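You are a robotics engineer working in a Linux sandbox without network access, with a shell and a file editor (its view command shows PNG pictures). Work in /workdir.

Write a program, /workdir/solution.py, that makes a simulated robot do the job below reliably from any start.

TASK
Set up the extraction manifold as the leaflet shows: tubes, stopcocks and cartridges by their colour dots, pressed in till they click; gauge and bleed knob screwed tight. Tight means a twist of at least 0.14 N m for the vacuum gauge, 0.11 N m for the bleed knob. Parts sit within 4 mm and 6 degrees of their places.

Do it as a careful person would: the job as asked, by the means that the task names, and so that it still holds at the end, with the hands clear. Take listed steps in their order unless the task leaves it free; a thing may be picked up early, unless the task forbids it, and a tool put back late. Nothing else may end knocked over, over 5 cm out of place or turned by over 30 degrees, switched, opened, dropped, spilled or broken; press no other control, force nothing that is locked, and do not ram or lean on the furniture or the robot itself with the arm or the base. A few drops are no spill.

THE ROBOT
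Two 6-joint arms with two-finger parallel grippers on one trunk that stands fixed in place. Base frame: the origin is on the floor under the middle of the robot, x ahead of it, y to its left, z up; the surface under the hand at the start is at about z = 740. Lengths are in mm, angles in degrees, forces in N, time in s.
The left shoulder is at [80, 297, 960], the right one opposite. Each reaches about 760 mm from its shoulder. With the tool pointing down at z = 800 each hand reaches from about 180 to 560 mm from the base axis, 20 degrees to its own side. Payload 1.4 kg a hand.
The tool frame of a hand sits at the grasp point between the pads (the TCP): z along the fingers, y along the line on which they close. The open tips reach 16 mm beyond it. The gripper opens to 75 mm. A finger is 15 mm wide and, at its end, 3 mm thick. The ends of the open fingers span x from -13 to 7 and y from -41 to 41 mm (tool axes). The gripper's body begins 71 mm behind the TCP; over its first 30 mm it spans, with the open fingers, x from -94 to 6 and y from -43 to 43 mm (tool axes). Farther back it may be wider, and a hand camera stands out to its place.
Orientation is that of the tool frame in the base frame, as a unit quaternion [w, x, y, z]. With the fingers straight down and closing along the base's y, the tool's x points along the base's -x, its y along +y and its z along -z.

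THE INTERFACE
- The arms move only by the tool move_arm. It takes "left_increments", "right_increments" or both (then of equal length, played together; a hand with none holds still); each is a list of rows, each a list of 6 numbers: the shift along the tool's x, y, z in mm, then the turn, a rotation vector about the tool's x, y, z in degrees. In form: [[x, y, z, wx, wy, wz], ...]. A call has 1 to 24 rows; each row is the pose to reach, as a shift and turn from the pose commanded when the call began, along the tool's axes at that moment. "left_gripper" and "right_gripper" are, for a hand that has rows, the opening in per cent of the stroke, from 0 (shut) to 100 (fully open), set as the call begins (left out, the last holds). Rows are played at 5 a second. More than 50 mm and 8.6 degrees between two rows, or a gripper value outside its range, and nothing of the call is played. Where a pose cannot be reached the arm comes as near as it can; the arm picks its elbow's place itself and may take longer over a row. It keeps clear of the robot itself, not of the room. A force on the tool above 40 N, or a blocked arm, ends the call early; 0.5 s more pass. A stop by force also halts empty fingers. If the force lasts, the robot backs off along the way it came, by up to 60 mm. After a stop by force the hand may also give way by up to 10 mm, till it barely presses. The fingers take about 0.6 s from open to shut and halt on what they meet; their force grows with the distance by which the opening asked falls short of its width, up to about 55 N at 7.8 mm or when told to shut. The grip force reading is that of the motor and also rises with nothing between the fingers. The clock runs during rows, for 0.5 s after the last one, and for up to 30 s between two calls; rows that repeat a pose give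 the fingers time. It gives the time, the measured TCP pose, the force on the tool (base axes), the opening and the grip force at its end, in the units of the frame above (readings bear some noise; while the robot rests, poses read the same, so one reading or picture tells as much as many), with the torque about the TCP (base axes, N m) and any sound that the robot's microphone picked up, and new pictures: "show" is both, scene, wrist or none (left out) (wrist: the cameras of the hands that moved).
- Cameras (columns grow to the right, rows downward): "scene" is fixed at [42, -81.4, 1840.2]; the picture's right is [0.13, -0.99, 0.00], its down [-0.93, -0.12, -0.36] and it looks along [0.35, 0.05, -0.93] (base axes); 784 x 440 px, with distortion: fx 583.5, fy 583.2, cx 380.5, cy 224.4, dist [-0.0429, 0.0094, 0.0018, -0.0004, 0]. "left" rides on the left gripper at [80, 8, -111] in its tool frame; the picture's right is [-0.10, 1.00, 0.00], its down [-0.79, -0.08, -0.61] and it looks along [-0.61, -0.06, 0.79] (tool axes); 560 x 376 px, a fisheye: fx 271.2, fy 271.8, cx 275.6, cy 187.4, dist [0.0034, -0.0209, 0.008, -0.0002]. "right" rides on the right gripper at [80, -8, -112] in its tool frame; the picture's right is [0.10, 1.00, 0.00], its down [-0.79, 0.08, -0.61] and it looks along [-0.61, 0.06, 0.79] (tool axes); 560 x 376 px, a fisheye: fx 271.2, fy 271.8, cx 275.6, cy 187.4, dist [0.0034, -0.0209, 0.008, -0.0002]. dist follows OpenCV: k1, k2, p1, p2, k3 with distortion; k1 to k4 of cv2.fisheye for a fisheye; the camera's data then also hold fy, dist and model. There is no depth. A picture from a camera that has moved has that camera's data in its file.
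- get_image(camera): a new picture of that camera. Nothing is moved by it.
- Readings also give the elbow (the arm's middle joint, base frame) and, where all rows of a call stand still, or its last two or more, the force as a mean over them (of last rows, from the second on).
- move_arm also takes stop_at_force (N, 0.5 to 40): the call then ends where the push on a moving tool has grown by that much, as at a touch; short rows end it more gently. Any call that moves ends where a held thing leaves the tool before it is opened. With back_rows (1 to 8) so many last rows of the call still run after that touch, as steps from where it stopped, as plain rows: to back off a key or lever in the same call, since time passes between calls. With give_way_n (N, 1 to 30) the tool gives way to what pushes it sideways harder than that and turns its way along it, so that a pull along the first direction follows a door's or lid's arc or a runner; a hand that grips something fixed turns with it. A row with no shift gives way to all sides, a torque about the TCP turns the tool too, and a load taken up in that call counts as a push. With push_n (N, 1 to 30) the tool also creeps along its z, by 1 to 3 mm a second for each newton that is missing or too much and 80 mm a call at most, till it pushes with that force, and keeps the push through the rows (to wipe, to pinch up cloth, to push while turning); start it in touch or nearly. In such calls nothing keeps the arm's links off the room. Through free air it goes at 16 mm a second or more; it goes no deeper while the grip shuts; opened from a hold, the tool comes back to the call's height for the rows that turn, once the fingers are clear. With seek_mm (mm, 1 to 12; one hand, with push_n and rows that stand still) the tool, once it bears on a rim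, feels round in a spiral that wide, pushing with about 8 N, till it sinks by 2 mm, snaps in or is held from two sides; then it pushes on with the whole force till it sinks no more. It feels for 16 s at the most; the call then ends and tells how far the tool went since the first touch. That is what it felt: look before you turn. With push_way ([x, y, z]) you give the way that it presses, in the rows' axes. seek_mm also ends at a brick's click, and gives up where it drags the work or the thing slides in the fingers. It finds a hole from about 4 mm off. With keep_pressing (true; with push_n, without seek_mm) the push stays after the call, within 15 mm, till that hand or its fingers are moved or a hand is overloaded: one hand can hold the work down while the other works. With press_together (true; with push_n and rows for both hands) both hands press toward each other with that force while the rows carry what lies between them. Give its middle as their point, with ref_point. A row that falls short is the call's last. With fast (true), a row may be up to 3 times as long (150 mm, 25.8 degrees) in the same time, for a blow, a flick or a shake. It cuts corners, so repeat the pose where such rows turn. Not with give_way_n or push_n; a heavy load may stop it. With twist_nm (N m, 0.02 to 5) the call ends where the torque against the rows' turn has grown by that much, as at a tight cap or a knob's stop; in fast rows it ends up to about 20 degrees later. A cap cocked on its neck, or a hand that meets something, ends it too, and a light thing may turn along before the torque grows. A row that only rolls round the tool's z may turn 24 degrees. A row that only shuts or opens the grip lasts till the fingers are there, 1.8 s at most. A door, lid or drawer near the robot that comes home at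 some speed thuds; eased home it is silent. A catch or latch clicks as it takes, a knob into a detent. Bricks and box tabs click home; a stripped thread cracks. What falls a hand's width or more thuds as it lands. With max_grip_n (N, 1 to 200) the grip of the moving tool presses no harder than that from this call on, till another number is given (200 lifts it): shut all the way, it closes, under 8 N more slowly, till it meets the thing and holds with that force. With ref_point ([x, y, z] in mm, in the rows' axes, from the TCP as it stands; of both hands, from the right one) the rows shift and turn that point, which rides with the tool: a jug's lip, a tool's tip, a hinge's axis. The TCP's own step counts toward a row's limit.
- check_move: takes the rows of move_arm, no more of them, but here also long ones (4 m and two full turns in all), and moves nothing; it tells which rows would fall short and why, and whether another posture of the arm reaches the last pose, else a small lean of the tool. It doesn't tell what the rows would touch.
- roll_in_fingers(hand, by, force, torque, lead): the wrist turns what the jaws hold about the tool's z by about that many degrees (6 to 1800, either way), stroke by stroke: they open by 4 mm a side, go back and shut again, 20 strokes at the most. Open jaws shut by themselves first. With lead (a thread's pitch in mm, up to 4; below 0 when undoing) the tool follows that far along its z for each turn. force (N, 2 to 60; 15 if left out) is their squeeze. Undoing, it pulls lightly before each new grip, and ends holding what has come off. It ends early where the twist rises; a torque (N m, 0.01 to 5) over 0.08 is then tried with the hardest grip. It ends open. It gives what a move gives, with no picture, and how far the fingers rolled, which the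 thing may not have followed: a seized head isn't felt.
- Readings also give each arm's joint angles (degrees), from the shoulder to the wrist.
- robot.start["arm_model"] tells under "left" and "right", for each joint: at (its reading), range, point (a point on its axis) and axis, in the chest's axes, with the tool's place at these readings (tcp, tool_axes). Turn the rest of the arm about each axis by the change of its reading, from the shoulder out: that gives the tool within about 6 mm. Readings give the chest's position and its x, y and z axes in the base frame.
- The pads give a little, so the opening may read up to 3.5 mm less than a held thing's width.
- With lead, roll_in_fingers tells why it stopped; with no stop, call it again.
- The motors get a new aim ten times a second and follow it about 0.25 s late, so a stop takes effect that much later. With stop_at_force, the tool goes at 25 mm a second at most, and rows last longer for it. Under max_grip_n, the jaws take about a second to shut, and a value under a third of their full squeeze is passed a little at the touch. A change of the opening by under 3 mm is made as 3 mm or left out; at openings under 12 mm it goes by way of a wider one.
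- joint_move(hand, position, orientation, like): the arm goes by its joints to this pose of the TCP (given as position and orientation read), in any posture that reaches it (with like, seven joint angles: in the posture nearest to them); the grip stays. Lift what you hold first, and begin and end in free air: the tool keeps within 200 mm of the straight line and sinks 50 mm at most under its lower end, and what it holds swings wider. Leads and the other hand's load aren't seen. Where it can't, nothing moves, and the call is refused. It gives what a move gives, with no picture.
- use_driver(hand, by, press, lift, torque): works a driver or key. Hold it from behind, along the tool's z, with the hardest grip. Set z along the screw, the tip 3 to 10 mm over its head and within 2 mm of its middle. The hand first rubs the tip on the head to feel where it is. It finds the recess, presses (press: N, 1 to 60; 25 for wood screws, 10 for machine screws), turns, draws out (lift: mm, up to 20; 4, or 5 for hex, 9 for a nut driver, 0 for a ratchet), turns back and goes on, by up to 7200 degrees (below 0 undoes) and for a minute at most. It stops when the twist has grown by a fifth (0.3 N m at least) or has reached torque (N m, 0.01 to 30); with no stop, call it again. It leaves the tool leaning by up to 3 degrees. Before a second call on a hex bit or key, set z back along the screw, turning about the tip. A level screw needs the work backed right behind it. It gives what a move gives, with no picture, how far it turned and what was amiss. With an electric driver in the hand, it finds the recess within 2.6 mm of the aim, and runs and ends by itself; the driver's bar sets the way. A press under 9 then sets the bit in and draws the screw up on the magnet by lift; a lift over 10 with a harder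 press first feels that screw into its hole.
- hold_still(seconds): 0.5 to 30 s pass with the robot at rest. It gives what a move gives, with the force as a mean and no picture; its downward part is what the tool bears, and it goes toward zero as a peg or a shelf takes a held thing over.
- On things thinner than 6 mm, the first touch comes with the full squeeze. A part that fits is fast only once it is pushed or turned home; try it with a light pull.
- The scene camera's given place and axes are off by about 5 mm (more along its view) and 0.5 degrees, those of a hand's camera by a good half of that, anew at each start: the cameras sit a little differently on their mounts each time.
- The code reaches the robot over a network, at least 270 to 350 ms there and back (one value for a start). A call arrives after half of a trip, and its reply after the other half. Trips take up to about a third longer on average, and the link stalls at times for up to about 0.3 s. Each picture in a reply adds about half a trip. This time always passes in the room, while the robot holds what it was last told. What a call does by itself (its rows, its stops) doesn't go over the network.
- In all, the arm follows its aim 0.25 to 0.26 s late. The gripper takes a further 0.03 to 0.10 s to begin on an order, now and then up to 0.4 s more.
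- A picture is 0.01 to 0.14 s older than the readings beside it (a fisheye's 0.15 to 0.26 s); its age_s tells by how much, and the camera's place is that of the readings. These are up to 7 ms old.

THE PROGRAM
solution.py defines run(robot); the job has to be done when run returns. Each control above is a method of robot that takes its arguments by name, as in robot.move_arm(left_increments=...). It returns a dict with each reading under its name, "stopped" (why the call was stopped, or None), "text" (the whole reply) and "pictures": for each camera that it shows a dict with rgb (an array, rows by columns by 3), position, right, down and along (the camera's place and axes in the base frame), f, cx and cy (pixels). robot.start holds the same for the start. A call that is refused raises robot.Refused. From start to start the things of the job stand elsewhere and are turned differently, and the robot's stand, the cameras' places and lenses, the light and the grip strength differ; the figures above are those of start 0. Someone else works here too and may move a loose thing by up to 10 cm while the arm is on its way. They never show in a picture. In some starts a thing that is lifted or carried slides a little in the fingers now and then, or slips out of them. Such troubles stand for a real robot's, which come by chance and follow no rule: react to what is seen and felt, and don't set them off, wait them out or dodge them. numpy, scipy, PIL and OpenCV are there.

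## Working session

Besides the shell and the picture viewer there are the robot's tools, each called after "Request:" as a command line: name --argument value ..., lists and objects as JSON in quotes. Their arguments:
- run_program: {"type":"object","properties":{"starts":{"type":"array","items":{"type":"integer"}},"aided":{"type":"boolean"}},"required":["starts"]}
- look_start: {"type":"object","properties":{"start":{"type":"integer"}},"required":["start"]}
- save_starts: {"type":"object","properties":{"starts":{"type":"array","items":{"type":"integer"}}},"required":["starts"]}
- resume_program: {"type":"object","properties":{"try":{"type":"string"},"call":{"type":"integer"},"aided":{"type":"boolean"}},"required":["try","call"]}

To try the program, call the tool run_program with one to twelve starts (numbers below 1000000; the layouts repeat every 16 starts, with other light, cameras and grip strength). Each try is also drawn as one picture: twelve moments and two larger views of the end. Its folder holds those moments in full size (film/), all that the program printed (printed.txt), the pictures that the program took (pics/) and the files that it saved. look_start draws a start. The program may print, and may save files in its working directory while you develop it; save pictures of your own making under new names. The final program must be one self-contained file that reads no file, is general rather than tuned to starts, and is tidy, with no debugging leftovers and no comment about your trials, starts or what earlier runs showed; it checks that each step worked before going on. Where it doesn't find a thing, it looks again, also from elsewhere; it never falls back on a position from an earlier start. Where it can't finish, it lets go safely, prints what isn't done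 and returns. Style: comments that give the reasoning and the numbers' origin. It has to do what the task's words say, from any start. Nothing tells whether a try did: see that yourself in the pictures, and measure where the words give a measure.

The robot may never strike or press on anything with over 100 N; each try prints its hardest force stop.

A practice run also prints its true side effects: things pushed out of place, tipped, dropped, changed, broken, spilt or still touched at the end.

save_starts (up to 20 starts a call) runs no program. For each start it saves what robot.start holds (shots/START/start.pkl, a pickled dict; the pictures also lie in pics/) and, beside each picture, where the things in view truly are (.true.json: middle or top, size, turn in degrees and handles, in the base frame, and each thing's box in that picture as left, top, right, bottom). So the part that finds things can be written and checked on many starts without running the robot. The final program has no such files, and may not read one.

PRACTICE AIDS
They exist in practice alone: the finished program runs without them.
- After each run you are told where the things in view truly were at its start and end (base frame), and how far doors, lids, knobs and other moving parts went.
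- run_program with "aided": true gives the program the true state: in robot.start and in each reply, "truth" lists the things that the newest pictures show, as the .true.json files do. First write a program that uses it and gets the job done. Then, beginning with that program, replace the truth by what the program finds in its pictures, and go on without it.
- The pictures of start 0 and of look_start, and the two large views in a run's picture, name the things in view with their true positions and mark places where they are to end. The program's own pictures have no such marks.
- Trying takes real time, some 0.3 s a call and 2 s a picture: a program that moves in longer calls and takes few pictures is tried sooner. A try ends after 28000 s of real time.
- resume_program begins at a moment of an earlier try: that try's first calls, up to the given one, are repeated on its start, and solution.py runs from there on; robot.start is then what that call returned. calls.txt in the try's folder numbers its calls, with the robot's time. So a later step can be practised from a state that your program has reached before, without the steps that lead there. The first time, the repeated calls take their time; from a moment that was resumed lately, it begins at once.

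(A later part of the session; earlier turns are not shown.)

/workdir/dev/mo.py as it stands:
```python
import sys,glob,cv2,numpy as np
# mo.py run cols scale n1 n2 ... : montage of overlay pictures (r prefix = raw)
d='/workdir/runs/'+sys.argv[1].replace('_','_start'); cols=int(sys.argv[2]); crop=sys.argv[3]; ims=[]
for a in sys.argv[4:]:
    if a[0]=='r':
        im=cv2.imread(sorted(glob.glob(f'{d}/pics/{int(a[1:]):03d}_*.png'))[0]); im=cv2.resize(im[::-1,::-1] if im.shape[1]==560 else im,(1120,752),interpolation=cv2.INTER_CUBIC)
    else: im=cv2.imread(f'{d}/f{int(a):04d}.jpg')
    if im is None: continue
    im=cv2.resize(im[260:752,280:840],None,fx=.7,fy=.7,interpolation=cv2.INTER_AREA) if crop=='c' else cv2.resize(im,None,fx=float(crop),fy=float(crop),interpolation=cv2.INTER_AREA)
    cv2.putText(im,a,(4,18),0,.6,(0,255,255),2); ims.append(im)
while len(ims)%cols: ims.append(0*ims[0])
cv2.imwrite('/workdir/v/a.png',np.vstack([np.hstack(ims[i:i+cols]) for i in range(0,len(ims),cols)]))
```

```bash
cd /workdir/dev; python mo.py 034_99 2 0.6 360 372; cat ../src/b_things.py | sed -n 1,175p
```

```text
# ---------------------------------------------------------------- the kit

# Frames: x runs from the red dot to the grey one, dots and levers face -y, z = 0 is the foot.
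# The sizes were measured on the kit with the cameras.
COLOURS = ('red', 'yellow', 'green', 'blue', 'purple')
PORTS = dict(zip(COLOURS + ('grey',), 36 * (np.arange(6) - 2.5)))
TANK_FLOOR, TANK_RIM, BLOCK_TOP, RACK_TOP, LID_UNDER, LID_TOP, TRAY_TOP = 10, 122, 32, 60, 20, 42, 30
LID_HEIGHT = 104
VALVE_HOLES = {'gauge': (-32, -93.3), 'knob': (32, -93.3)}
# Rows of the tray: their y, the height of a part's foot in them, and the radius of their holes.
TRAY_ROWS = {'tube': (48, 4, 8.8), 'cartridge': (0, 4, 8.8), 'stopcock': (-48, 22, 2.6)}
TRAY_X = 42 * (np.arange(6) - 2.5)
# The coloured band of a part: its radius, and the heights between which it lies.
BANDS = {'tube': (8.1, 78.2, 96), 'cartridge': (7.8, 44.4, 64), 'stopcock': (5.9, 26, 34.7)}
# Parts that are the same at any spin about their axis.
SPINNING = ('tube', 'cartridge', 'plug', 'gauge', 'knob')


def tank_shape():
    teal, centre = np.array(TINTS['teal']), (0, -79.7)
    edges = [frame(118.3, 45.2, TANK_RIM, teal, skyline=False), frame(111, 38, TANK_RIM, -teal, skyline=False),
             frame(56.3, 34.6, BLOCK_TOP, LIGHT, centre, step=7), skirt(56.3, 34.6, 1, LIGHT, centre, (EX, -EX, -EY)),
             ring((*VALVE_HOLES['gauge'], BLOCK_TOP), 6.5, -LIGHT), ring((*VALVE_HOLES['knob'], BLOCK_TOP), 4, -LIGHT)]
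    glass = [block((-118.3, 118.3), y, (0, TANK_RIM)) for y in ((-45.2, -38), (38, 45.2))]
    glass += [block(x, (-45.2, 45.2), (0, TANK_RIM)) for x in ((-118.3, -111), (111, 118.3))]
    solids = [block((-56.3, 56.3), (-114.3, -45), (0, BLOCK_TOP)), block((56, 86), (-85, -74), (10, 22))]
    return edges, solids, glass


def rack_shape():
    edges = [frame(109, 36.3, RACK_TOP, LIGHT), skirt(109, 36.3, 0, LIGHT, sides=(EX, -EX))]
    for colour, x in PORTS.items():
        edges += [ring((x, -24.2, RACK_TOP), 6.7, TINTS[colour], 10), ring((x, 0, RACK_TOP), 8.5, -LIGHT, 10)]
    return edges, [block((-109, 109), (-36, 36), (0, RACK_TOP)), block((-3, 3), (-15, 15), (RACK_TOP, 108))], []


def lid_shape():
    edges = [frame(122, 48, 30, LIGHT), skirt(122, 48, LID_UNDER, LIGHT), frame(109, 12.2, LID_TOP, (-0.6, -0.6, 1.3))]
    for colour, x in PORTS.items():
        edges += [ring((x, -29.2, 30), 7.6, TINTS[colour], 10), ring((x, 0, LID_TOP), 2.8, -LIGHT, 8)]
    solids = [block((-122, 122), (-48, 48), (LID_UNDER, 30)), block((-109, 109), (-12, 12), (30, LID_TOP))]
    return edges, solids, [block((-109, 109), (-36, 36), (0, LID_UNDER))]


def tray_shape():
    return [frame(128, 70, TRAY_TOP, LIGHT, skyline=False)], [block((-128, 128), (-70, 70), (0, TRAY_TOP))], []


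def stand_shape():
    edges = [frame(65, 28, 15, LIGHT, skyline=False, step=7), ring((-32, 0, 15), 7, -LIGHT), ring((32, 0, 15), 4.4, -LIGHT)]
    return edges, [block((-65, 65), (-28, 28), (0, 15))], []


def leaflet_shape():
    sheet = spun(0, 60, (0, 0, 3))
    edges = [line((-211, 0, 0), (211, 0, 0), EY, LIGHT)]
    edges += [line((x, 0, 0), (x, 150, 0), -np.sign(x) * EX, LIGHT) for x in (-211, 211)]
    board = block((-211, 211), (0, 350), (-30, 0))
    return [moved(sheet, np.vstack(edges))], [(sheet @ board[0], *board[1:]), block((-211, 211), (0, 160), (0, 6))], []


def tube_shape(colour=None):
    edges = [barrel(8.1, 40, 100, LIGHT, '-f'), barrel(8.1, 8, 40, LIGHT, '--')]
    if colour:
        edges.append(barrel(*BANDS['tube'], TINTS[colour]))
    return edges, [], [rod(8, 0, 100)]


def cartridge_shape(colour=None):
    edges = [barrel(10.5, 72.5, 74, LIGHT, '-f', 1), barrel(7.7, 11, 44, LIGHT, '--', 5), barrel(1.9, 0, 6, LIGHT, 'f-')]
    if colour:
        edges.append(barrel(*BANDS['cartridge'], TINTS[colour]))
    return edges, [rod(7.8, 9, 73), rod(10.5, 72.5, 74), rod(2, 0, 9)], []


def stopcock_shape(colour=None):
    edges = [ring((0, 0, 35), 2.7, -LIGHT, 8)]
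    if colour:
        edges += [barrel(*BANDS['stopcock'], TINTS[colour], 'bf', 2), posts(1.5, 2, 10, 26, TINTS[colour], (0, -12))]
    return edges, [rod(6, 8, 35), rod(2, 0, 8), block((-3.5, 3.5), (-15, 0), (10, 25))], []


def luer_outline():
    """The stem and body of a stopcock or the plug, which only stand out away from the pale tray and lid."""
    return either(np.vstack([barrel(2, 0, 7, LIGHT, 'f-'), barrel(5.8, 8, 26, LIGHT, 'f-', 4)]))


def plug_shape():
    return [ring((0, 0, 26), 5.7, LIGHT), barrel(5.7, 8, 25, -LIGHT, 'b-', 2)], [rod(5.7, 8, 26), rod(2, 0, 8)], []


def gauge_shape():
    edges = [ring((0, 0, 39.6), 20.6, LIGHT, 36), either(barrel(20.7, 18.1, 40, LIGHT, 'ff')), near_rim(20.3, 18.6, -EZ),
             barrel(5.5, 0, 10, TINTS['brass'], 'f-'), barrel(9.3, 9.2, 18, TINTS['brass'], 'f-')]
    return edges, [rod(21, 18, 40), rod(9, 10, 18), rod(5.5, 0, 10)], []


def knob_shape():
    edges = [barrel(12.9, 13.4, 28.4, TINTS['orange'], 'ff'), barrel(3.6, 0, 9.7, TINTS['brass'], 'f-', 2),
             barrel(7, 9.7, 13.4, TINTS['brass'], '--', 1), ring((0, 0, 9.7), 7, (-1, 0.7, 0.3), 14, -EZ),
             near_rim(12.7, 28.4, EZ), near_rim(12.7, 13.4, -EZ)]
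    return edges, [rod(13, 14, 28), rod(3.6, 0, 14)], []


SHAPES = dict(tank=tank_shape, rack=rack_shape, lid=lid_shape, tray=tray_shape, stand=stand_shape,
              leaflet=leaflet_shape, tube=tube_shape, cartridge=cartridge_shape, stopcock=stopcock_shape,
              plug=plug_shape, gauge=gauge_shape, knob=knob_shape)
# Stubby parts have much the same outline in several poses, so their colours have to tell how they lie:
# each surface with its colour (None for the part's own), the merit of showing it, and the cost of not.
COATS = {'gauge': [(coat(5.5, 0, 16), 'brass', 20, 8), (coat(21, 18, 40, 11), 'dull', 0, 100)],
         'knob': [(coat(3.6, 0, 12), 'brass', 15, 4), (coat(13, 14, 28, 7), 'orange', 0, 20)],
         'stopcock': [(coat(5.9, 26, 35), None, 0, 20), (line((0, -13, 11), (0, -13, 25), EY, NONE, 2, least=-1), None, 5, 8)]}


def on_side(radius, middle, slant=0.0):
    return spun(1, 90 - slant, (0, 0, radius)) @ pose((0, 0, -middle))


# The ways in which a thing can rest on the bench; those not named only stand.
RESTS = {'gauge': [pose(), on_side(21, 29), spun(1, 180, (0, 0, 40)), on_side(22.8, 29, 40)],
         'knob': [pose(), on_side(13, 21), spun(1, 180, (0, 0, 28)), on_side(14.7, 21, 33)],
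         'cartridge': [on_side(9.1, 41, 2.5)], 'tube': [on_side(8, 50)],
         'stopcock': [on_side(6, 21) @ spun(2, roll) for roll in (6, 174)], 'plug': [on_side(5.7, 17)]}
# One that fell or was pushed may also have landed on its end, or lean on something.
ON_END = {'cartridge': [pose(), spun(1, 180, (0, 0, 74))], 'tube': [pose()], 'stopcock': [pose()], 'plug': [pose()]}
PROPPED = {'gauge': [on_side(23, 29, slant) for slant in (-22, 22)], 'knob': [on_side(14, 21, -22)],
           'cartridge': [on_side(height, 41, slant) for height, slant in ((18, -20), (18, 20), (30, 43), (38, 65))],
           'tube': [on_side(height, 50, slant) for height, slant in ((22, -18), (22, 18), (38, 40), (47, 58), (50, 73))],
           'stopcock': [on_side(11, 21, slant) @ spun(2, roll) for slant in (-20, 20) for roll in (6, 174)],
           'plug': [on_side(9, 17, slant) for slant in (-20, 20)]}


class Thing:
    """A part of the kit and what is known of it."""

    def __init__(self, kind, colour=None):
        self.kind = kind
        self.pose = None
        self.seat, self.depth = None, 0.0
        self.holder, self.missed = None, 0
        self.astray = self.vouched = self.done = False
        self.paint(colour)

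    def paint(self, colour):
        self.colour = colour
        self.name = f'{colour} {self.kind}' if colour else self.kind
        edges, self.opaque, self.clear = SHAPES[self.kind](*[colour] * (self.kind in TRAY_ROWS))
        self.edges = np.vstack(edges)

    def solids(self, at=None, clear=True):
        at = self.pose if at is None else at
        return [(at @ T, half, rounded) for T, half, rounded in self.opaque + self.clear * clear]

    def is_round(self):
        """Whether it stands so that turning it on the bench changes nothing."""
        return self.kind in SPINNING and abs(self.pose[2, 2]) > 0.9

    def rests(self, at):
        """Whether this is a pose in which it lies on the bench."""
        ways = RESTS.get(self.kind, [pose()]) + ON_END.get(self.kind, [])
        return any(np.abs(at[2] - raised(rest, BENCH)[2]).max() < 1e-3 for rest in ways)

    def marks(self):
        """Points of the thing by whose colour it can be picked out of a picture."""
        if self.kind in ('rack', 'lid'):
            y, z = (-24.2, RACK_TOP) if self.kind == 'rack' else (-29.2, 30)
            return [((PORTS[colour], y, z), colour) for colour in COLOURS]
        if self.kind in BANDS:
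            return [((0, 0, np.mean(BANDS[self.kind][1:])), self.colour)]
        return dict(tank=[((0, -41.6, TANK_RIM), 'teal'), ((0, 41.6, TANK_RIM), 'teal')],
                    tray=[((105, 20, TRAY_TOP), 'pale')], stand=[((0, 0, 15), 'pale')],
                    leaflet=[((0, 5, 12), 'pale')], plug=[((0, 0, 17), 'pale')],
                    gauge=[((0, 0, 36), 'pale'), ((0, 0, 8), 'yellow')], knob=[((0, 0, 21), 'orange')])[self.kind]
```

View /workdir/v/a.png

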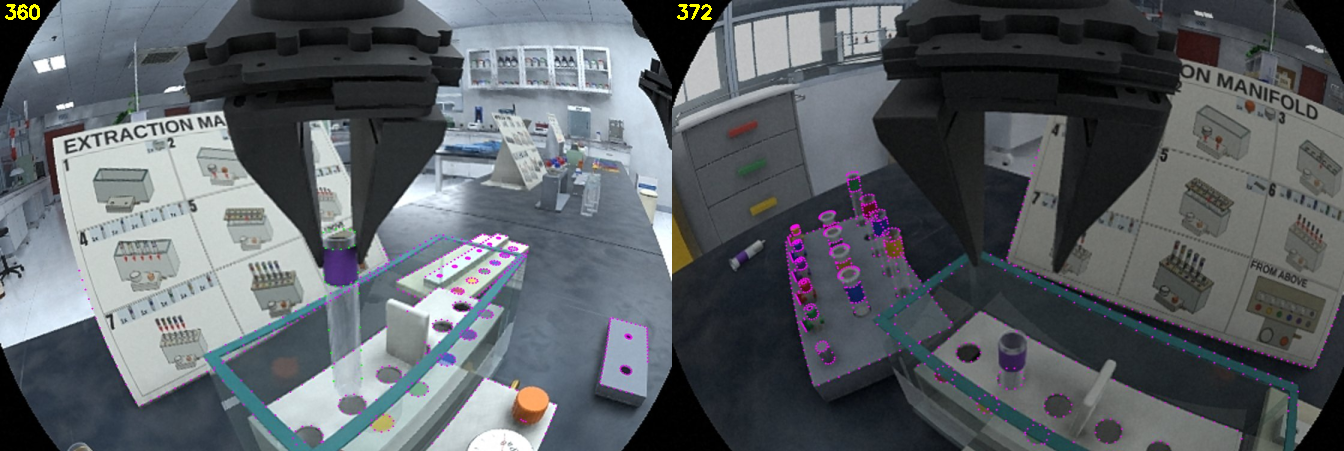

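```bash
cd /workdir/runs; grep -hE ">> seize .*@(rack|lid|tank)" 02[3-9]_*/trace.txt 03*/trace.txt | sed -e 's/^\[[^]]*\] >> seize //' -e 's/  */ /g' | sort | uniq -c | sort -rn | head -30; echo; grep -lE ">> seize .*@rack" 02[3-9]_*/trace.txt 03*/trace.txt | tr '\n' ' '; ls -d 02[3467]_* 030_* 034_* | wc -l
```

```text
      3 purple tube@rack[-54. 0. 4.] right lean20 tilt0 h90
      2 yellow cartridge@lid[-54. 0. 62.] right lean25 tilt0 h70
      2 yellow cartridge@lid[-54. -0. 62.] right lean70 tilt0 h45
      2 green tube@rack[-54. 0. 4.] right lean20 tilt0 h93
      2 green tube@rack[-54. -0. 4.] right lean20 tilt0 h93
      2 blue tube@rack[-54. 0. 4.] right lean35 tilt0 h90
      1 red stopcock@lid[-90. 0. 35.] right lean30 tilt0 h29
      1 purple tube@rack[-54. -0. 4.] right lean20 tilt0 h90
      1 blue tube@rack[-54. 0. 4.] right lean50 tilt0 h93
      1 blue tube@rack[-54. 0. 4.] right lean45 tilt0 h93
      1 blue tube@rack[-54. 0. 4.] right lean35 tilt0 h93
      1 blue tube@rack[-54. -0. 4.] right lean35 tilt0 h93
      1 blue stopcock@lid[18. 0. 35.] right lean20 tilt0 h29

023_start3/trace.txt 024_start3/trace.txt 024_start36/trace.txt 024_start43/trace.txt 026_start52/trace.txt 026_start56/trace.txt 027_start68/trace.txt 027_start72/trace.txt 027_start75/trace.txt 030_start83/trace.txt 030_start88/trace.txt 034_start100/trace.txt 034_start104/trace.txt 034_start99/trace.txt 68
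```

```bash
cd /workdir; cat src/h_scout.py
```

```text
# ---------------------------------------------------------------- finding things

# The large things, and how well each tells the camera's pose.
LANDMARKS = {'tank': 1.0, 'tray': 1.0, 'rack': 1.0, 'lid': 1.2, 'stand': 0.3, 'leaflet': 0.2}
# The merit that a thing in good view reaches and that other things taken for it do not.
CONVINCING = dict(tank=110, tray=150, rack=105, lid=135, stand=68, leaflet=52,
                  gauge=34, knob=22, cartridge=18, tube=18, stopcock=20, plug=16)
# The survey: rings round the shoulder (radius, lean) and the first joint's angles on each. At 990
# the hand is over all but the leaflet, which stands beyond the outer ring.
TOUR = ((210, 0, (-45, 5, 55)), (310, 5, (45, 15, -15, -45)), (400, 22, (-25, 5, 35)))
PARKED = np.array([-50, *TUCKED])


class Sighting:
    """A place at which a view seems to show a thing."""

    def __init__(self, thing, view, fit, start):
        self.view, self.fit, self.start = view, fit, start
        self.share, self.count = fit.last['share'], fit.last['count']
        # An edge that is found counts for it, one that is missing a little less against it.
        self.merit = self.count * (1.6 - 0.6 / self.share)
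        self.pose = nudged(start, fit.change(1))
        self.middle = apply(self.pose, thing.edges[:, POINT].mean(0))
        eye = apply(inverse(self.pose), view.camera()[:3, 3])
        for surface, colour, merit, cost in COATS.get(thing.kind, ()):
            points = surface[facing(surface, eye), POINT]
            seen = apply(inverse(view.camera()) @ self.pose, points[~screened(points, eye, Solids(thing.solids(pose())))])
            pixels = fit.picture.project(seen[fit.picture.shows(seen)])
            if len(pixels) > 2:
                self.merit += (merit + cost) * fit.picture.is_colour(pixels, colour or thing.colour).mean() - cost
        # Small things roll off large ones, whose dots and parts are what is most often mistaken for them.
        if thing.kind in RESTS and Solids(thing.solids(start)).low[:, 2].min() > BENCH + 12:
            self.merit -= CONVINCING[thing.kind] / 3
        # Between two poses of one thing, missing edges weigh more; and one askew has more freedom to fit.
        self.rank = self.merit * self.share ** 2 * (1 if thing.rests(start) else 0.75)
        # Many sightings are kept, and a prepared picture takes 10 MB.
        del fit.picture


class Scout:
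    """Moves the arms through free air and keeps the world up to date from their pictures."""

    def __init__(self, robot):
        self.world = World()
        self.belief = Belief(self.world)
        self.arms = {hand: Arm(robot, hand, self.belief) for hand in HANDS}
        self.asides = itertools.cycle((0, -14, 8))

    def offer(self, fit, edges, at, spread, screens, least):
        origin = pose(at[:3, 3])
        return fit.add(moved(inverse(origin) @ at, edges), origin, spread, screens=screens, least=least)

    def match(self, view, focus=()):
        """Fit the known things to a view and learn from it. Gives the fit and the things seen."""
        world, belief, hand = self.world, self.belief, view.arm.hand
        belief.arrive(hand, view.joints)
        picture, tool, camera = view.picture(), view.tool(), inverse(view.camera())
        fit = Fit(picture, tool, view.arm.mount, 1.3 * belief.spread(hand, view.joints))
        screens = world.screens(more=view.load.solids(tool @ view.hold, False) if view.load else ())
        shown = {}
        for thing in world.placed():
            points = apply(camera @ thing.pose, thing.edges[:, POINT])
            if thing.seat is None and (thing in focus or thing.kind not in RESTS):
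                shown[thing] = (picture.shows(points) & (np.linalg.norm(points, axis=1) < 600)).mean()
        seen = {}
        # Large things in full view come first: they are hard to mistake, and narrow the search.
        for thing in sorted(shown, key=lambda t: -shown[t] * LANDMARKS.get(t.kind, 0)):
            if shown[thing] > 0.2:
                belief.loosen(thing, np.array([0.2, 0.2, 0, 0, 0, 0.1]) * (thing is not world.tank))
                spread = 1.3 * belief.spread(thing) + (0.4, 0.4, 0.2, 0.1, 0.1, 0.3)
                # The gauge's steel mirrors the bench, so half of its outline may not show. What sits in the tank cannot be far.
                least = 0.43 if thing is world.gauge else 0.5 if thing.done else 0.58
                number = self.offer(fit, world.edges(thing, focus), thing.pose, spread, screens, least)
                if number:
                    seen[thing], thing.missed = number, 0
                elif thing.kind in LANDMARKS and fit.last['share'] < 0.4 and fit.last['shown'] > 0.7 * CONVINCING[thing.kind]:
                    thing.missed += 1
        if seen:
            belief.learn(hand, view.joints, fit, seen)
        if view.load:
            self.match_load(view, picture)
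        return fit, seen

    def match_load(self, view, picture):
        """See how a thing lies in the hand: between flat pads it can slide, swing about the closing line and roll.

        A large slide is only believed if it explains the picture clearly better than a small one.
        """
        arm, thing, grasp, best, least = view.arm, view.load, view.arm.grasp, None, 0
        pads = spun(1, heading(grasp[[2, 0], 2]), (0, 0, 8))
        edges, roll = moved(inverse(pads) @ grasp, thing.edges), 4 if thing.kind == 'stopcock' else 0.7
        # Anything may lie behind a held thing, so its pale parts can as well be the darker side of an edge.
        edges[edges[:, TINT].min(1) > 0, EITHER] = 1
        screens = self.world.screens(more=thing.solids(view.tool() @ grasp, False))
        # A thing that was gripped askew may or may not have squared itself to the pads.
        askew = 1 + 35 * abs(grasp[1, 2])
        for spread, share in (((1.2, 0.5, 0.7, askew, 2.5, roll), 0.4), ((4, 0.5, 4, askew, 8, roll), 0.52)):
            fit = Fit(picture, view.tool(), arm.mount, [0] * 6)
            if fit.add(edges, pads, spread, True, screens, share, view.gap) and fit.last['count'] > least:
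                best, arm.hold = fit, fit.pose(1) @ inverse(pads) @ grasp
                arm.grasp = arm.hold if least else grasp
            least = 1.25 * fit.last['count'] + 4
        return best

    def sight(self, view, thing, start):
        """Match a thing near a pose in one view. Gives a sighting, or None."""
        world, fit = self.world, Fit(view.picture(), view.tool(), view.arm.mount, [0.1] * 3 + [0.01] * 3)
        # What the camera's pose may be off by shows as a thing that floats or leans.
        doubt = self.belief.spread(view.arm.hand, view.joints) + 3 * (not thing.rests(start))
        spread = [4, 4, 2 + doubt[:3].max(), *[0.5 + doubt[3:].max()] * 2, 8 if thing.kind in RESTS else 2.5]
        screens = world.screens([thing] + world.riders(thing), thing.solids(start, False))
        return self.offer(fit, world.edges(thing), start, spread, screens, 0.38) and Sighting(thing, view, fit, start)

    def judge(self, views, thing, starts):
        """For each of these poses: how well all the views bear it out, and their sightings, the best first."""
        table = [[self.sight(view, thing, start) for start in starts] for view in views]
        rows = [list(filter(None, row)) for row in zip(*table)]
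        return [(sum(s.rank for s in row), sorted(row, key=lambda s: -s.rank)) for row in rows]

    def scan(self, view, thing, area=AREA):
        """Search a view for a thing. Gives sightings, the best first."""
        world, picture, camera = self.world, view.picture(), view.camera()
        others = [s for t in world.placed([thing] + world.riders(thing)) for s in t.solids(clear=t is not world.tank)]
        taken, edges, ground, starts = Solids(others), world.edges(thing), world.ground(area, thing), []
        dotted = thing in (world.rack, world.lid)
        rare = ON_END.get(thing.kind, []) + PROPPED.get(thing.kind, [])
        for rest in RESTS.get(thing.kind, [pose()]) + rare * thing.astray:
            if thing.kind in RESTS:
                headings = [0] if thing.kind in SPINNING and abs(rest[2, 2]) > 0.99 else range(0, 360, 9)
            else:
                headings = range(-135, -45, 2) if thing is world.leaflet else range(0, 360, 4)
            # The gauge shows either its dial or its stem, so each gets candidates of its own.
            for marks in zip(thing.marks()) if thing is world.gauge else [thing.marks()[::1 + dotted]]:
                starts += candidates(picture, camera, edges, marks, rest, ground, taken, headings)
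        if dotted and thing.astray:
            starts += candidates_askew(picture, camera, edges, thing.marks())
        sightings = list(filter(None, (self.sight(view, thing, start) for start in starts)))
        # Two things cannot be in one place.
        if thing.kind in VALVE_HOLES and sightings:
            points = skin(others)[:, :3]
            sightings = [s for s in sightings if Solids(thing.solids(s.pose)).distance(points, 0).min() > -6]
        return sorted(sightings, key=lambda sighting: -sighting.rank)

    def accept(self, thing, sighting):
        view, flat = sighting.view, thing.rests(sighting.start)
        self.world.put(thing, sighting.start)
        thing.seat, thing.astray = None, False
        self.belief.loosen(thing, (40, 40, 0.3, 0.1, 0.1, 10) if flat else (40, 40, 10, 5, 5, 10), kept=0)
        self.belief.arrive(view.arm.hand, view.joints)
        self.belief.learn(view.arm.hand, view.joints, sighting.fit, {thing: 1})
        thing.depth = 0.0 if flat else self.world.sunk(thing)

    def settle(self, thing, site, spin):
        """Note that a thing now stands at a site. The rack and the lid have play in the tank, so they stay their own."""
        self.world.put(thing, site.place() @ spin)
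        thing.seat, thing.depth, thing.astray = None if thing.kind in LANDMARKS else site.seat, site.depth, False
        self.belief.loosen(thing, (1.2, 1.2, 1, 0.1, 0.1, 0.4) if site.seat else (3, 3, 0.3, 0.1, 0.1, 3), kept=0)

    def travel(self, arm, end, opening=None):
        """Move an arm to a posture or a pose, after the other one has got out of the way."""
        for other in self.arms.values():
            if other is not arm and np.abs(other.joints - PARKED).max() > 10 and end is not PARKED:
                self.travel(other, PARKED)
        end = posture(arm.hand, end) if end.ndim == 2 else end
        opening = None if arm.load else opening
        load = (skin(arm.load.solids(arm.hold)), harm_of_a_fall(self.world, arm.load, arm.hold)) if arm.load else ()
        way = find_way(arm.hand, posture(arm.hand, arm.place()), end, arm.gap, self.world.obstacles(), opening, *load)
        arm.refuge = 0.0
        for k, joints in enumerate(way[1:], 2):
            arm.swing(joints, opening=opening if k == len(way) else None)
        arm.refuge = arm.place()[2, 3]

    def tour(self, move):
        """Pictures of the whole bench from both hands; each tour takes them from other places than the last."""
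        views, aside = [], next(self.asides)
        for arm in (self.arms['right'], self.arms['left']):
            for radius, lean, swings in TOUR:
                for swing in swings:
                    joints = posture(arm.hand, tool_pose(shoulder(arm.hand) + (radius, 0, 30), 0, lean))
                    move(arm, np.r_[swing + aside, joints[1:]], opening=STROKE)
                    views.append(arm.view())
            move(arm, PARKED)
        return views

    def look_at(self, point, skip=0):
        """Point a hand at a spot from close by; `skip` passes over the views that were best."""
        options, solids, screens = [], self.world.obstacles(more=self.world.fallen()), self.world.screens()
        glass = Solids(self.world.tank.solids() if self.world.tank.pose is not None else [])
        for hand, aside, lean, distance in itertools.product(HANDS, range(-90, 91, 30), (0, 20, 40), (100, 150, 220)):
            T = tool_pose(point, heading(point - shoulder(hand)) + aside, lean) @ pose((0, 0, -distance))
            joints, eye = posture(hand, T), apply(T, self.arms[hand].mount[:3, 3])
            if leeway(joints).min() > 5 and clearance(hand, joints, STROKE, solids) > 20:
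                hidden = [screened(point[None], eye, some, 0, 25)[0] for some in (screens, glass)]
                options.append((strain(joints) + distance / 25 + abs(lean - 25) / 15 + 20 * hidden[0] + 3 * hidden[1], hand, T, eye))
        chosen = []
        for _, hand, T, eye in sorted(options, key=lambda option: option[0]):
            if all(angle_between(eye - point, other - point) > 18 for _, _, other in chosen):
                chosen.append((hand, T, eye))
        if len(chosen) <= skip:
            raise Trouble('no hand can look there')
        hand, T, _ = chosen[skip]
        self.travel(self.arms[hand], T, STROKE)
        return self.arms[hand].view()

    def inspect(self, thing, point, radius):
        """Look for a thing round a spot from close by, and take it into the world if it is there.

        From one side a small thing can look the same in two poses, so unless one pose stands out,
        there are more views and each pose is judged by all of them.
        """
        area = [(max(middle - radius, low), min(middle + radius, high)) for middle, (low, high) in zip(point, AREA)]
        point = np.array([*point[:2], BENCH + (20 if thing.kind in RESTS else 80)])
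        views, starts, need = [], [], CONVINCING[thing.kind]
        for skip in range(4 if thing.astray else 3):
            try:
                views.append(self.look_at(point, skip))
            except Trouble:
                continue
            self.match(views[-1])
            starts += [sighting.start for sighting in self.scan(views[-1], thing, area)[:6]]
            verdicts = self.judge(views, thing, starts)
            rank, row = max(verdicts, key=lambda verdict: verdict[0], default=(0, []))
            merit = sum(sorted(s.merit for s in row)[-2:])
            if merit > need / 2:
                best, point = row[0], row[0].middle
                plain = best.share > 0.78 and all(other < 0.6 * rank or max(apart(rival[0].pose, best.pose)) < 20
                                                  for other, rival in verdicts if rival)
                if merit > (1 if plain else 1.4) * need and (plain or len(views) > 1):
                    self.accept(thing, best)
                    for view in views:
                        self.match(view, [thing])
                    return True
            elif skip and not thing.astray:
                break
        return False

    def search(self, thing, views):
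        """Look for a thing in the views of a tour: whatever looks like it gets a closer look."""
        doubtful, tried = [], []

        def holds(sighting):
            if any(np.linalg.norm(sighting.middle - other) < 25 for other in tried):
                return False
            tried.append(sighting.middle)
            return self.inspect(thing, sighting.middle, 50 if thing.kind in RESTS else 170)

        def support(sighting):
            return sum(s.merit ** 2 for s in doubtful if np.linalg.norm(s.middle - sighting.middle) < 12)

        for view in views:
            for sighting in self.scan(view, thing)[:2]:
                if sighting.merit >= 0.8 * CONVINCING[thing.kind] and sighting.share > 0.75 and holds(sighting):
                    return True
                doubtful.append(sighting)
        return any(len(tried) < 8 and holds(sighting) for sighting in sorted(doubtful, key=support, reverse=True))

    def find(self, thing, views=()):
        """Find a thing in the views that there are, or else in those of a new tour."""
        if not self.search(thing, views):
            views = self.tour(self.travel)
            for view in views:
                self.match(view)
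            if not self.search(thing, views):
                raise Impasse(f'the {thing.name} is not to be seen')

    def confirm(self, arm, thing):
        """Check from the hand's picture that a thing, or the one that it stands in, has not been moved."""
        loose = thing if thing.seat is None else thing.seat
        seen = self.match(arm.view(), [thing])[1]
        if not (loose in seen or loose.depth or loose.vouched):
            before, loose.astray = loose.pose, True
            self.relocate(loose)
            # Found at the same place, it is only hard to see from here.
            loose.vouched = apart(before, loose.pose)[0] < 6
            raise Trouble(f'the {loose.name} was not seen where it had been')

    def stands_in(self, site):
        """Whether a picture shows the site's thing standing there; if so it is noted, turned as it is seen."""
        thing = site.thing
        top = site.own.high.max(0) * EZ + site.at[:3, 3] * (1, 1, 0)
        view = self.look_at(top)
        screens = self.world.screens(more=thing.solids(site.place(), False))
        edges = thing.edges[np.hypot(*thing.edges[:, :2].T) < 8] if thing.kind == 'stopcock' else thing.edges
        if not self.offer(self.match(view)[0], edges, site.place(), (1, 1, 2, 2, 2, 2), screens, 0.6):
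            return False
        angle = self.lever_angle(site, [view, self.look_at(top, 1)]) if thing.kind == 'stopcock' else 0
        self.settle(thing, site, spun(2, angle))
        return True

    def lever_angle(self, site, views):
        """How far a stopcock is turned in its site, as these views bear it out best."""
        starts = site.place() @ spun(2, np.arange(0, 360, 10))
        ranks = np.array([rank for rank, _ in self.judge(views, site.thing, starts)])
        return heading((np.exp(ranks / 2) - 1) @ spokes(len(starts)))

    def relocate(self, thing, sites=()):
        """Find a thing again: in a hole that it may have dropped into, near its last place, or anywhere."""
        middle = apply(thing.pose, thing.edges[:, POINT].mean(0))
        for arm in self.arms.values():
            arm.withdraw()
        holes = [site for site in [*sites, *free_holes(self.world, thing)]
                 if site.seat and np.hypot(*(thing.pose - site.at)[:2, 3]) < 17]
        if holes and self.stands_in(holes[0]):
            return
        if not self.inspect(thing, middle, 140 if thing.kind in RESTS else 250):
            self.find(thing)

    def catch_up(self):
        """Find large things again that two pictures in a row should have shown: someone may have moved them."""
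        for thing in self.world.placed():
            if thing.missed > 1 and not thing.depth and thing is not self.world.leaflet:
                self.inspect(thing, thing.pose[:3, 3], 250)
                # If it is only hard to see, this is not to happen after every other picture.
                thing.missed = -6

    def read_tray(self, views):
        """Tell by their bands' colours which parts stand in which holes of the tray."""
        world = self.world
        holes = [(kind, world.tray.pose @ pose((x, y, z))) for kind, (y, z, _) in TRAY_ROWS.items() for x in TRAY_X]
        screens = world.screens(more=[s for kind, T in holes for s in Thing(kind).solids(T)])
        votes, counts = np.zeros((len(holes), len(COLOURS))), np.full(len(holes), 1e-6)
        for view in views:
            picture, camera = view.picture(), view.camera()
            for k, (kind, T) in enumerate(holes):
                radius, low, high = BANDS[kind]
                toward = heading(camera[:3, 3] - T[:3, 3])
                band = np.array([T[:3, 3] + turn(2, toward + side) @ (radius, 0, z)
                                 for side in (-35, 0, 35) for z in np.linspace(low + 2, high - 2, 4)])
                seen = apply(inverse(camera), band[~screened(band, camera[:3, 3], screens)])
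                seen = seen[picture.shows(seen) & (np.linalg.norm(seen, axis=1) < 450)]
                votes[k] += [picture.is_colour(picture.project(seen), colour).sum() for colour in COLOURS]
                counts[k] += len(seen)
        shares = votes / counts[:, None]
        for row, kind in enumerate(TRAY_ROWS):
            table = shares[6 * row:6 * row + 6].T
            for part, colour, hole in zip(world.parts[kind], *linear_sum_assignment(-table)):
                part.paint(COLOURS[colour])
                if table[colour, hole] > 0.3:
                    part.pose, part.seat = holes[6 * row + hole][1], world.tray
        world.plug.pose, world.plug.seat = holes[12 + shares[12:].max(1).argmin()][1], world.tray
        for part in world.riders(world.tray):
            part.depth = TRAY_TOP - (part.pose - world.tray.pose)[2, 3]
        world.stocked = True

    def find_leaflet(self, views):
        """In one view any long pale edge can pass for the leaflet's, so all views vote."""
        leaflet = self.world.leaflet
        sightings = sorted((s for view in views for s in self.scan(view, leaflet)[:2]), key=lambda s: -s.merit)
        if sightings:
            verdicts = self.judge(views, leaflet, [s.start for s in sightings[:12]])
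            self.accept(leaflet, max(verdicts, key=lambda verdict: verdict[0])[1][0])

    def survey(self):
        world = self.world
        self.arms['left'].swing(PARKED)
        views = self.tour(lambda arm, joints, **options: arm.swing(joints, **options))
        for arm in self.arms.values():
            arm.calibrate([view for view in views if view.arm is arm])
        large = [world.tank, world.tray, world.rack, world.lid, world.stand]
        for view in views:
            self.match(view)
            for thing in large:
                for sighting in self.scan(view, thing)[:1] if thing.pose is None else ():
                    if sighting.merit >= CONVINCING[thing.kind] and sighting.share > 0.8:
                        self.accept(thing, sighting)
        self.find_leaflet(views)
        for view in views:
            self.match(view)
        for thing in large:
            if thing.pose is None:
                self.find(thing, views)
        close = self.look_at(apply(world.tray.pose, (0, -10, 100)))
        self.match(close)
        self.read_tray(views + [close])
        for thing in world.things:
            if thing.pose is None:
                self.find(thing, views)
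        world.mark_borders()
```

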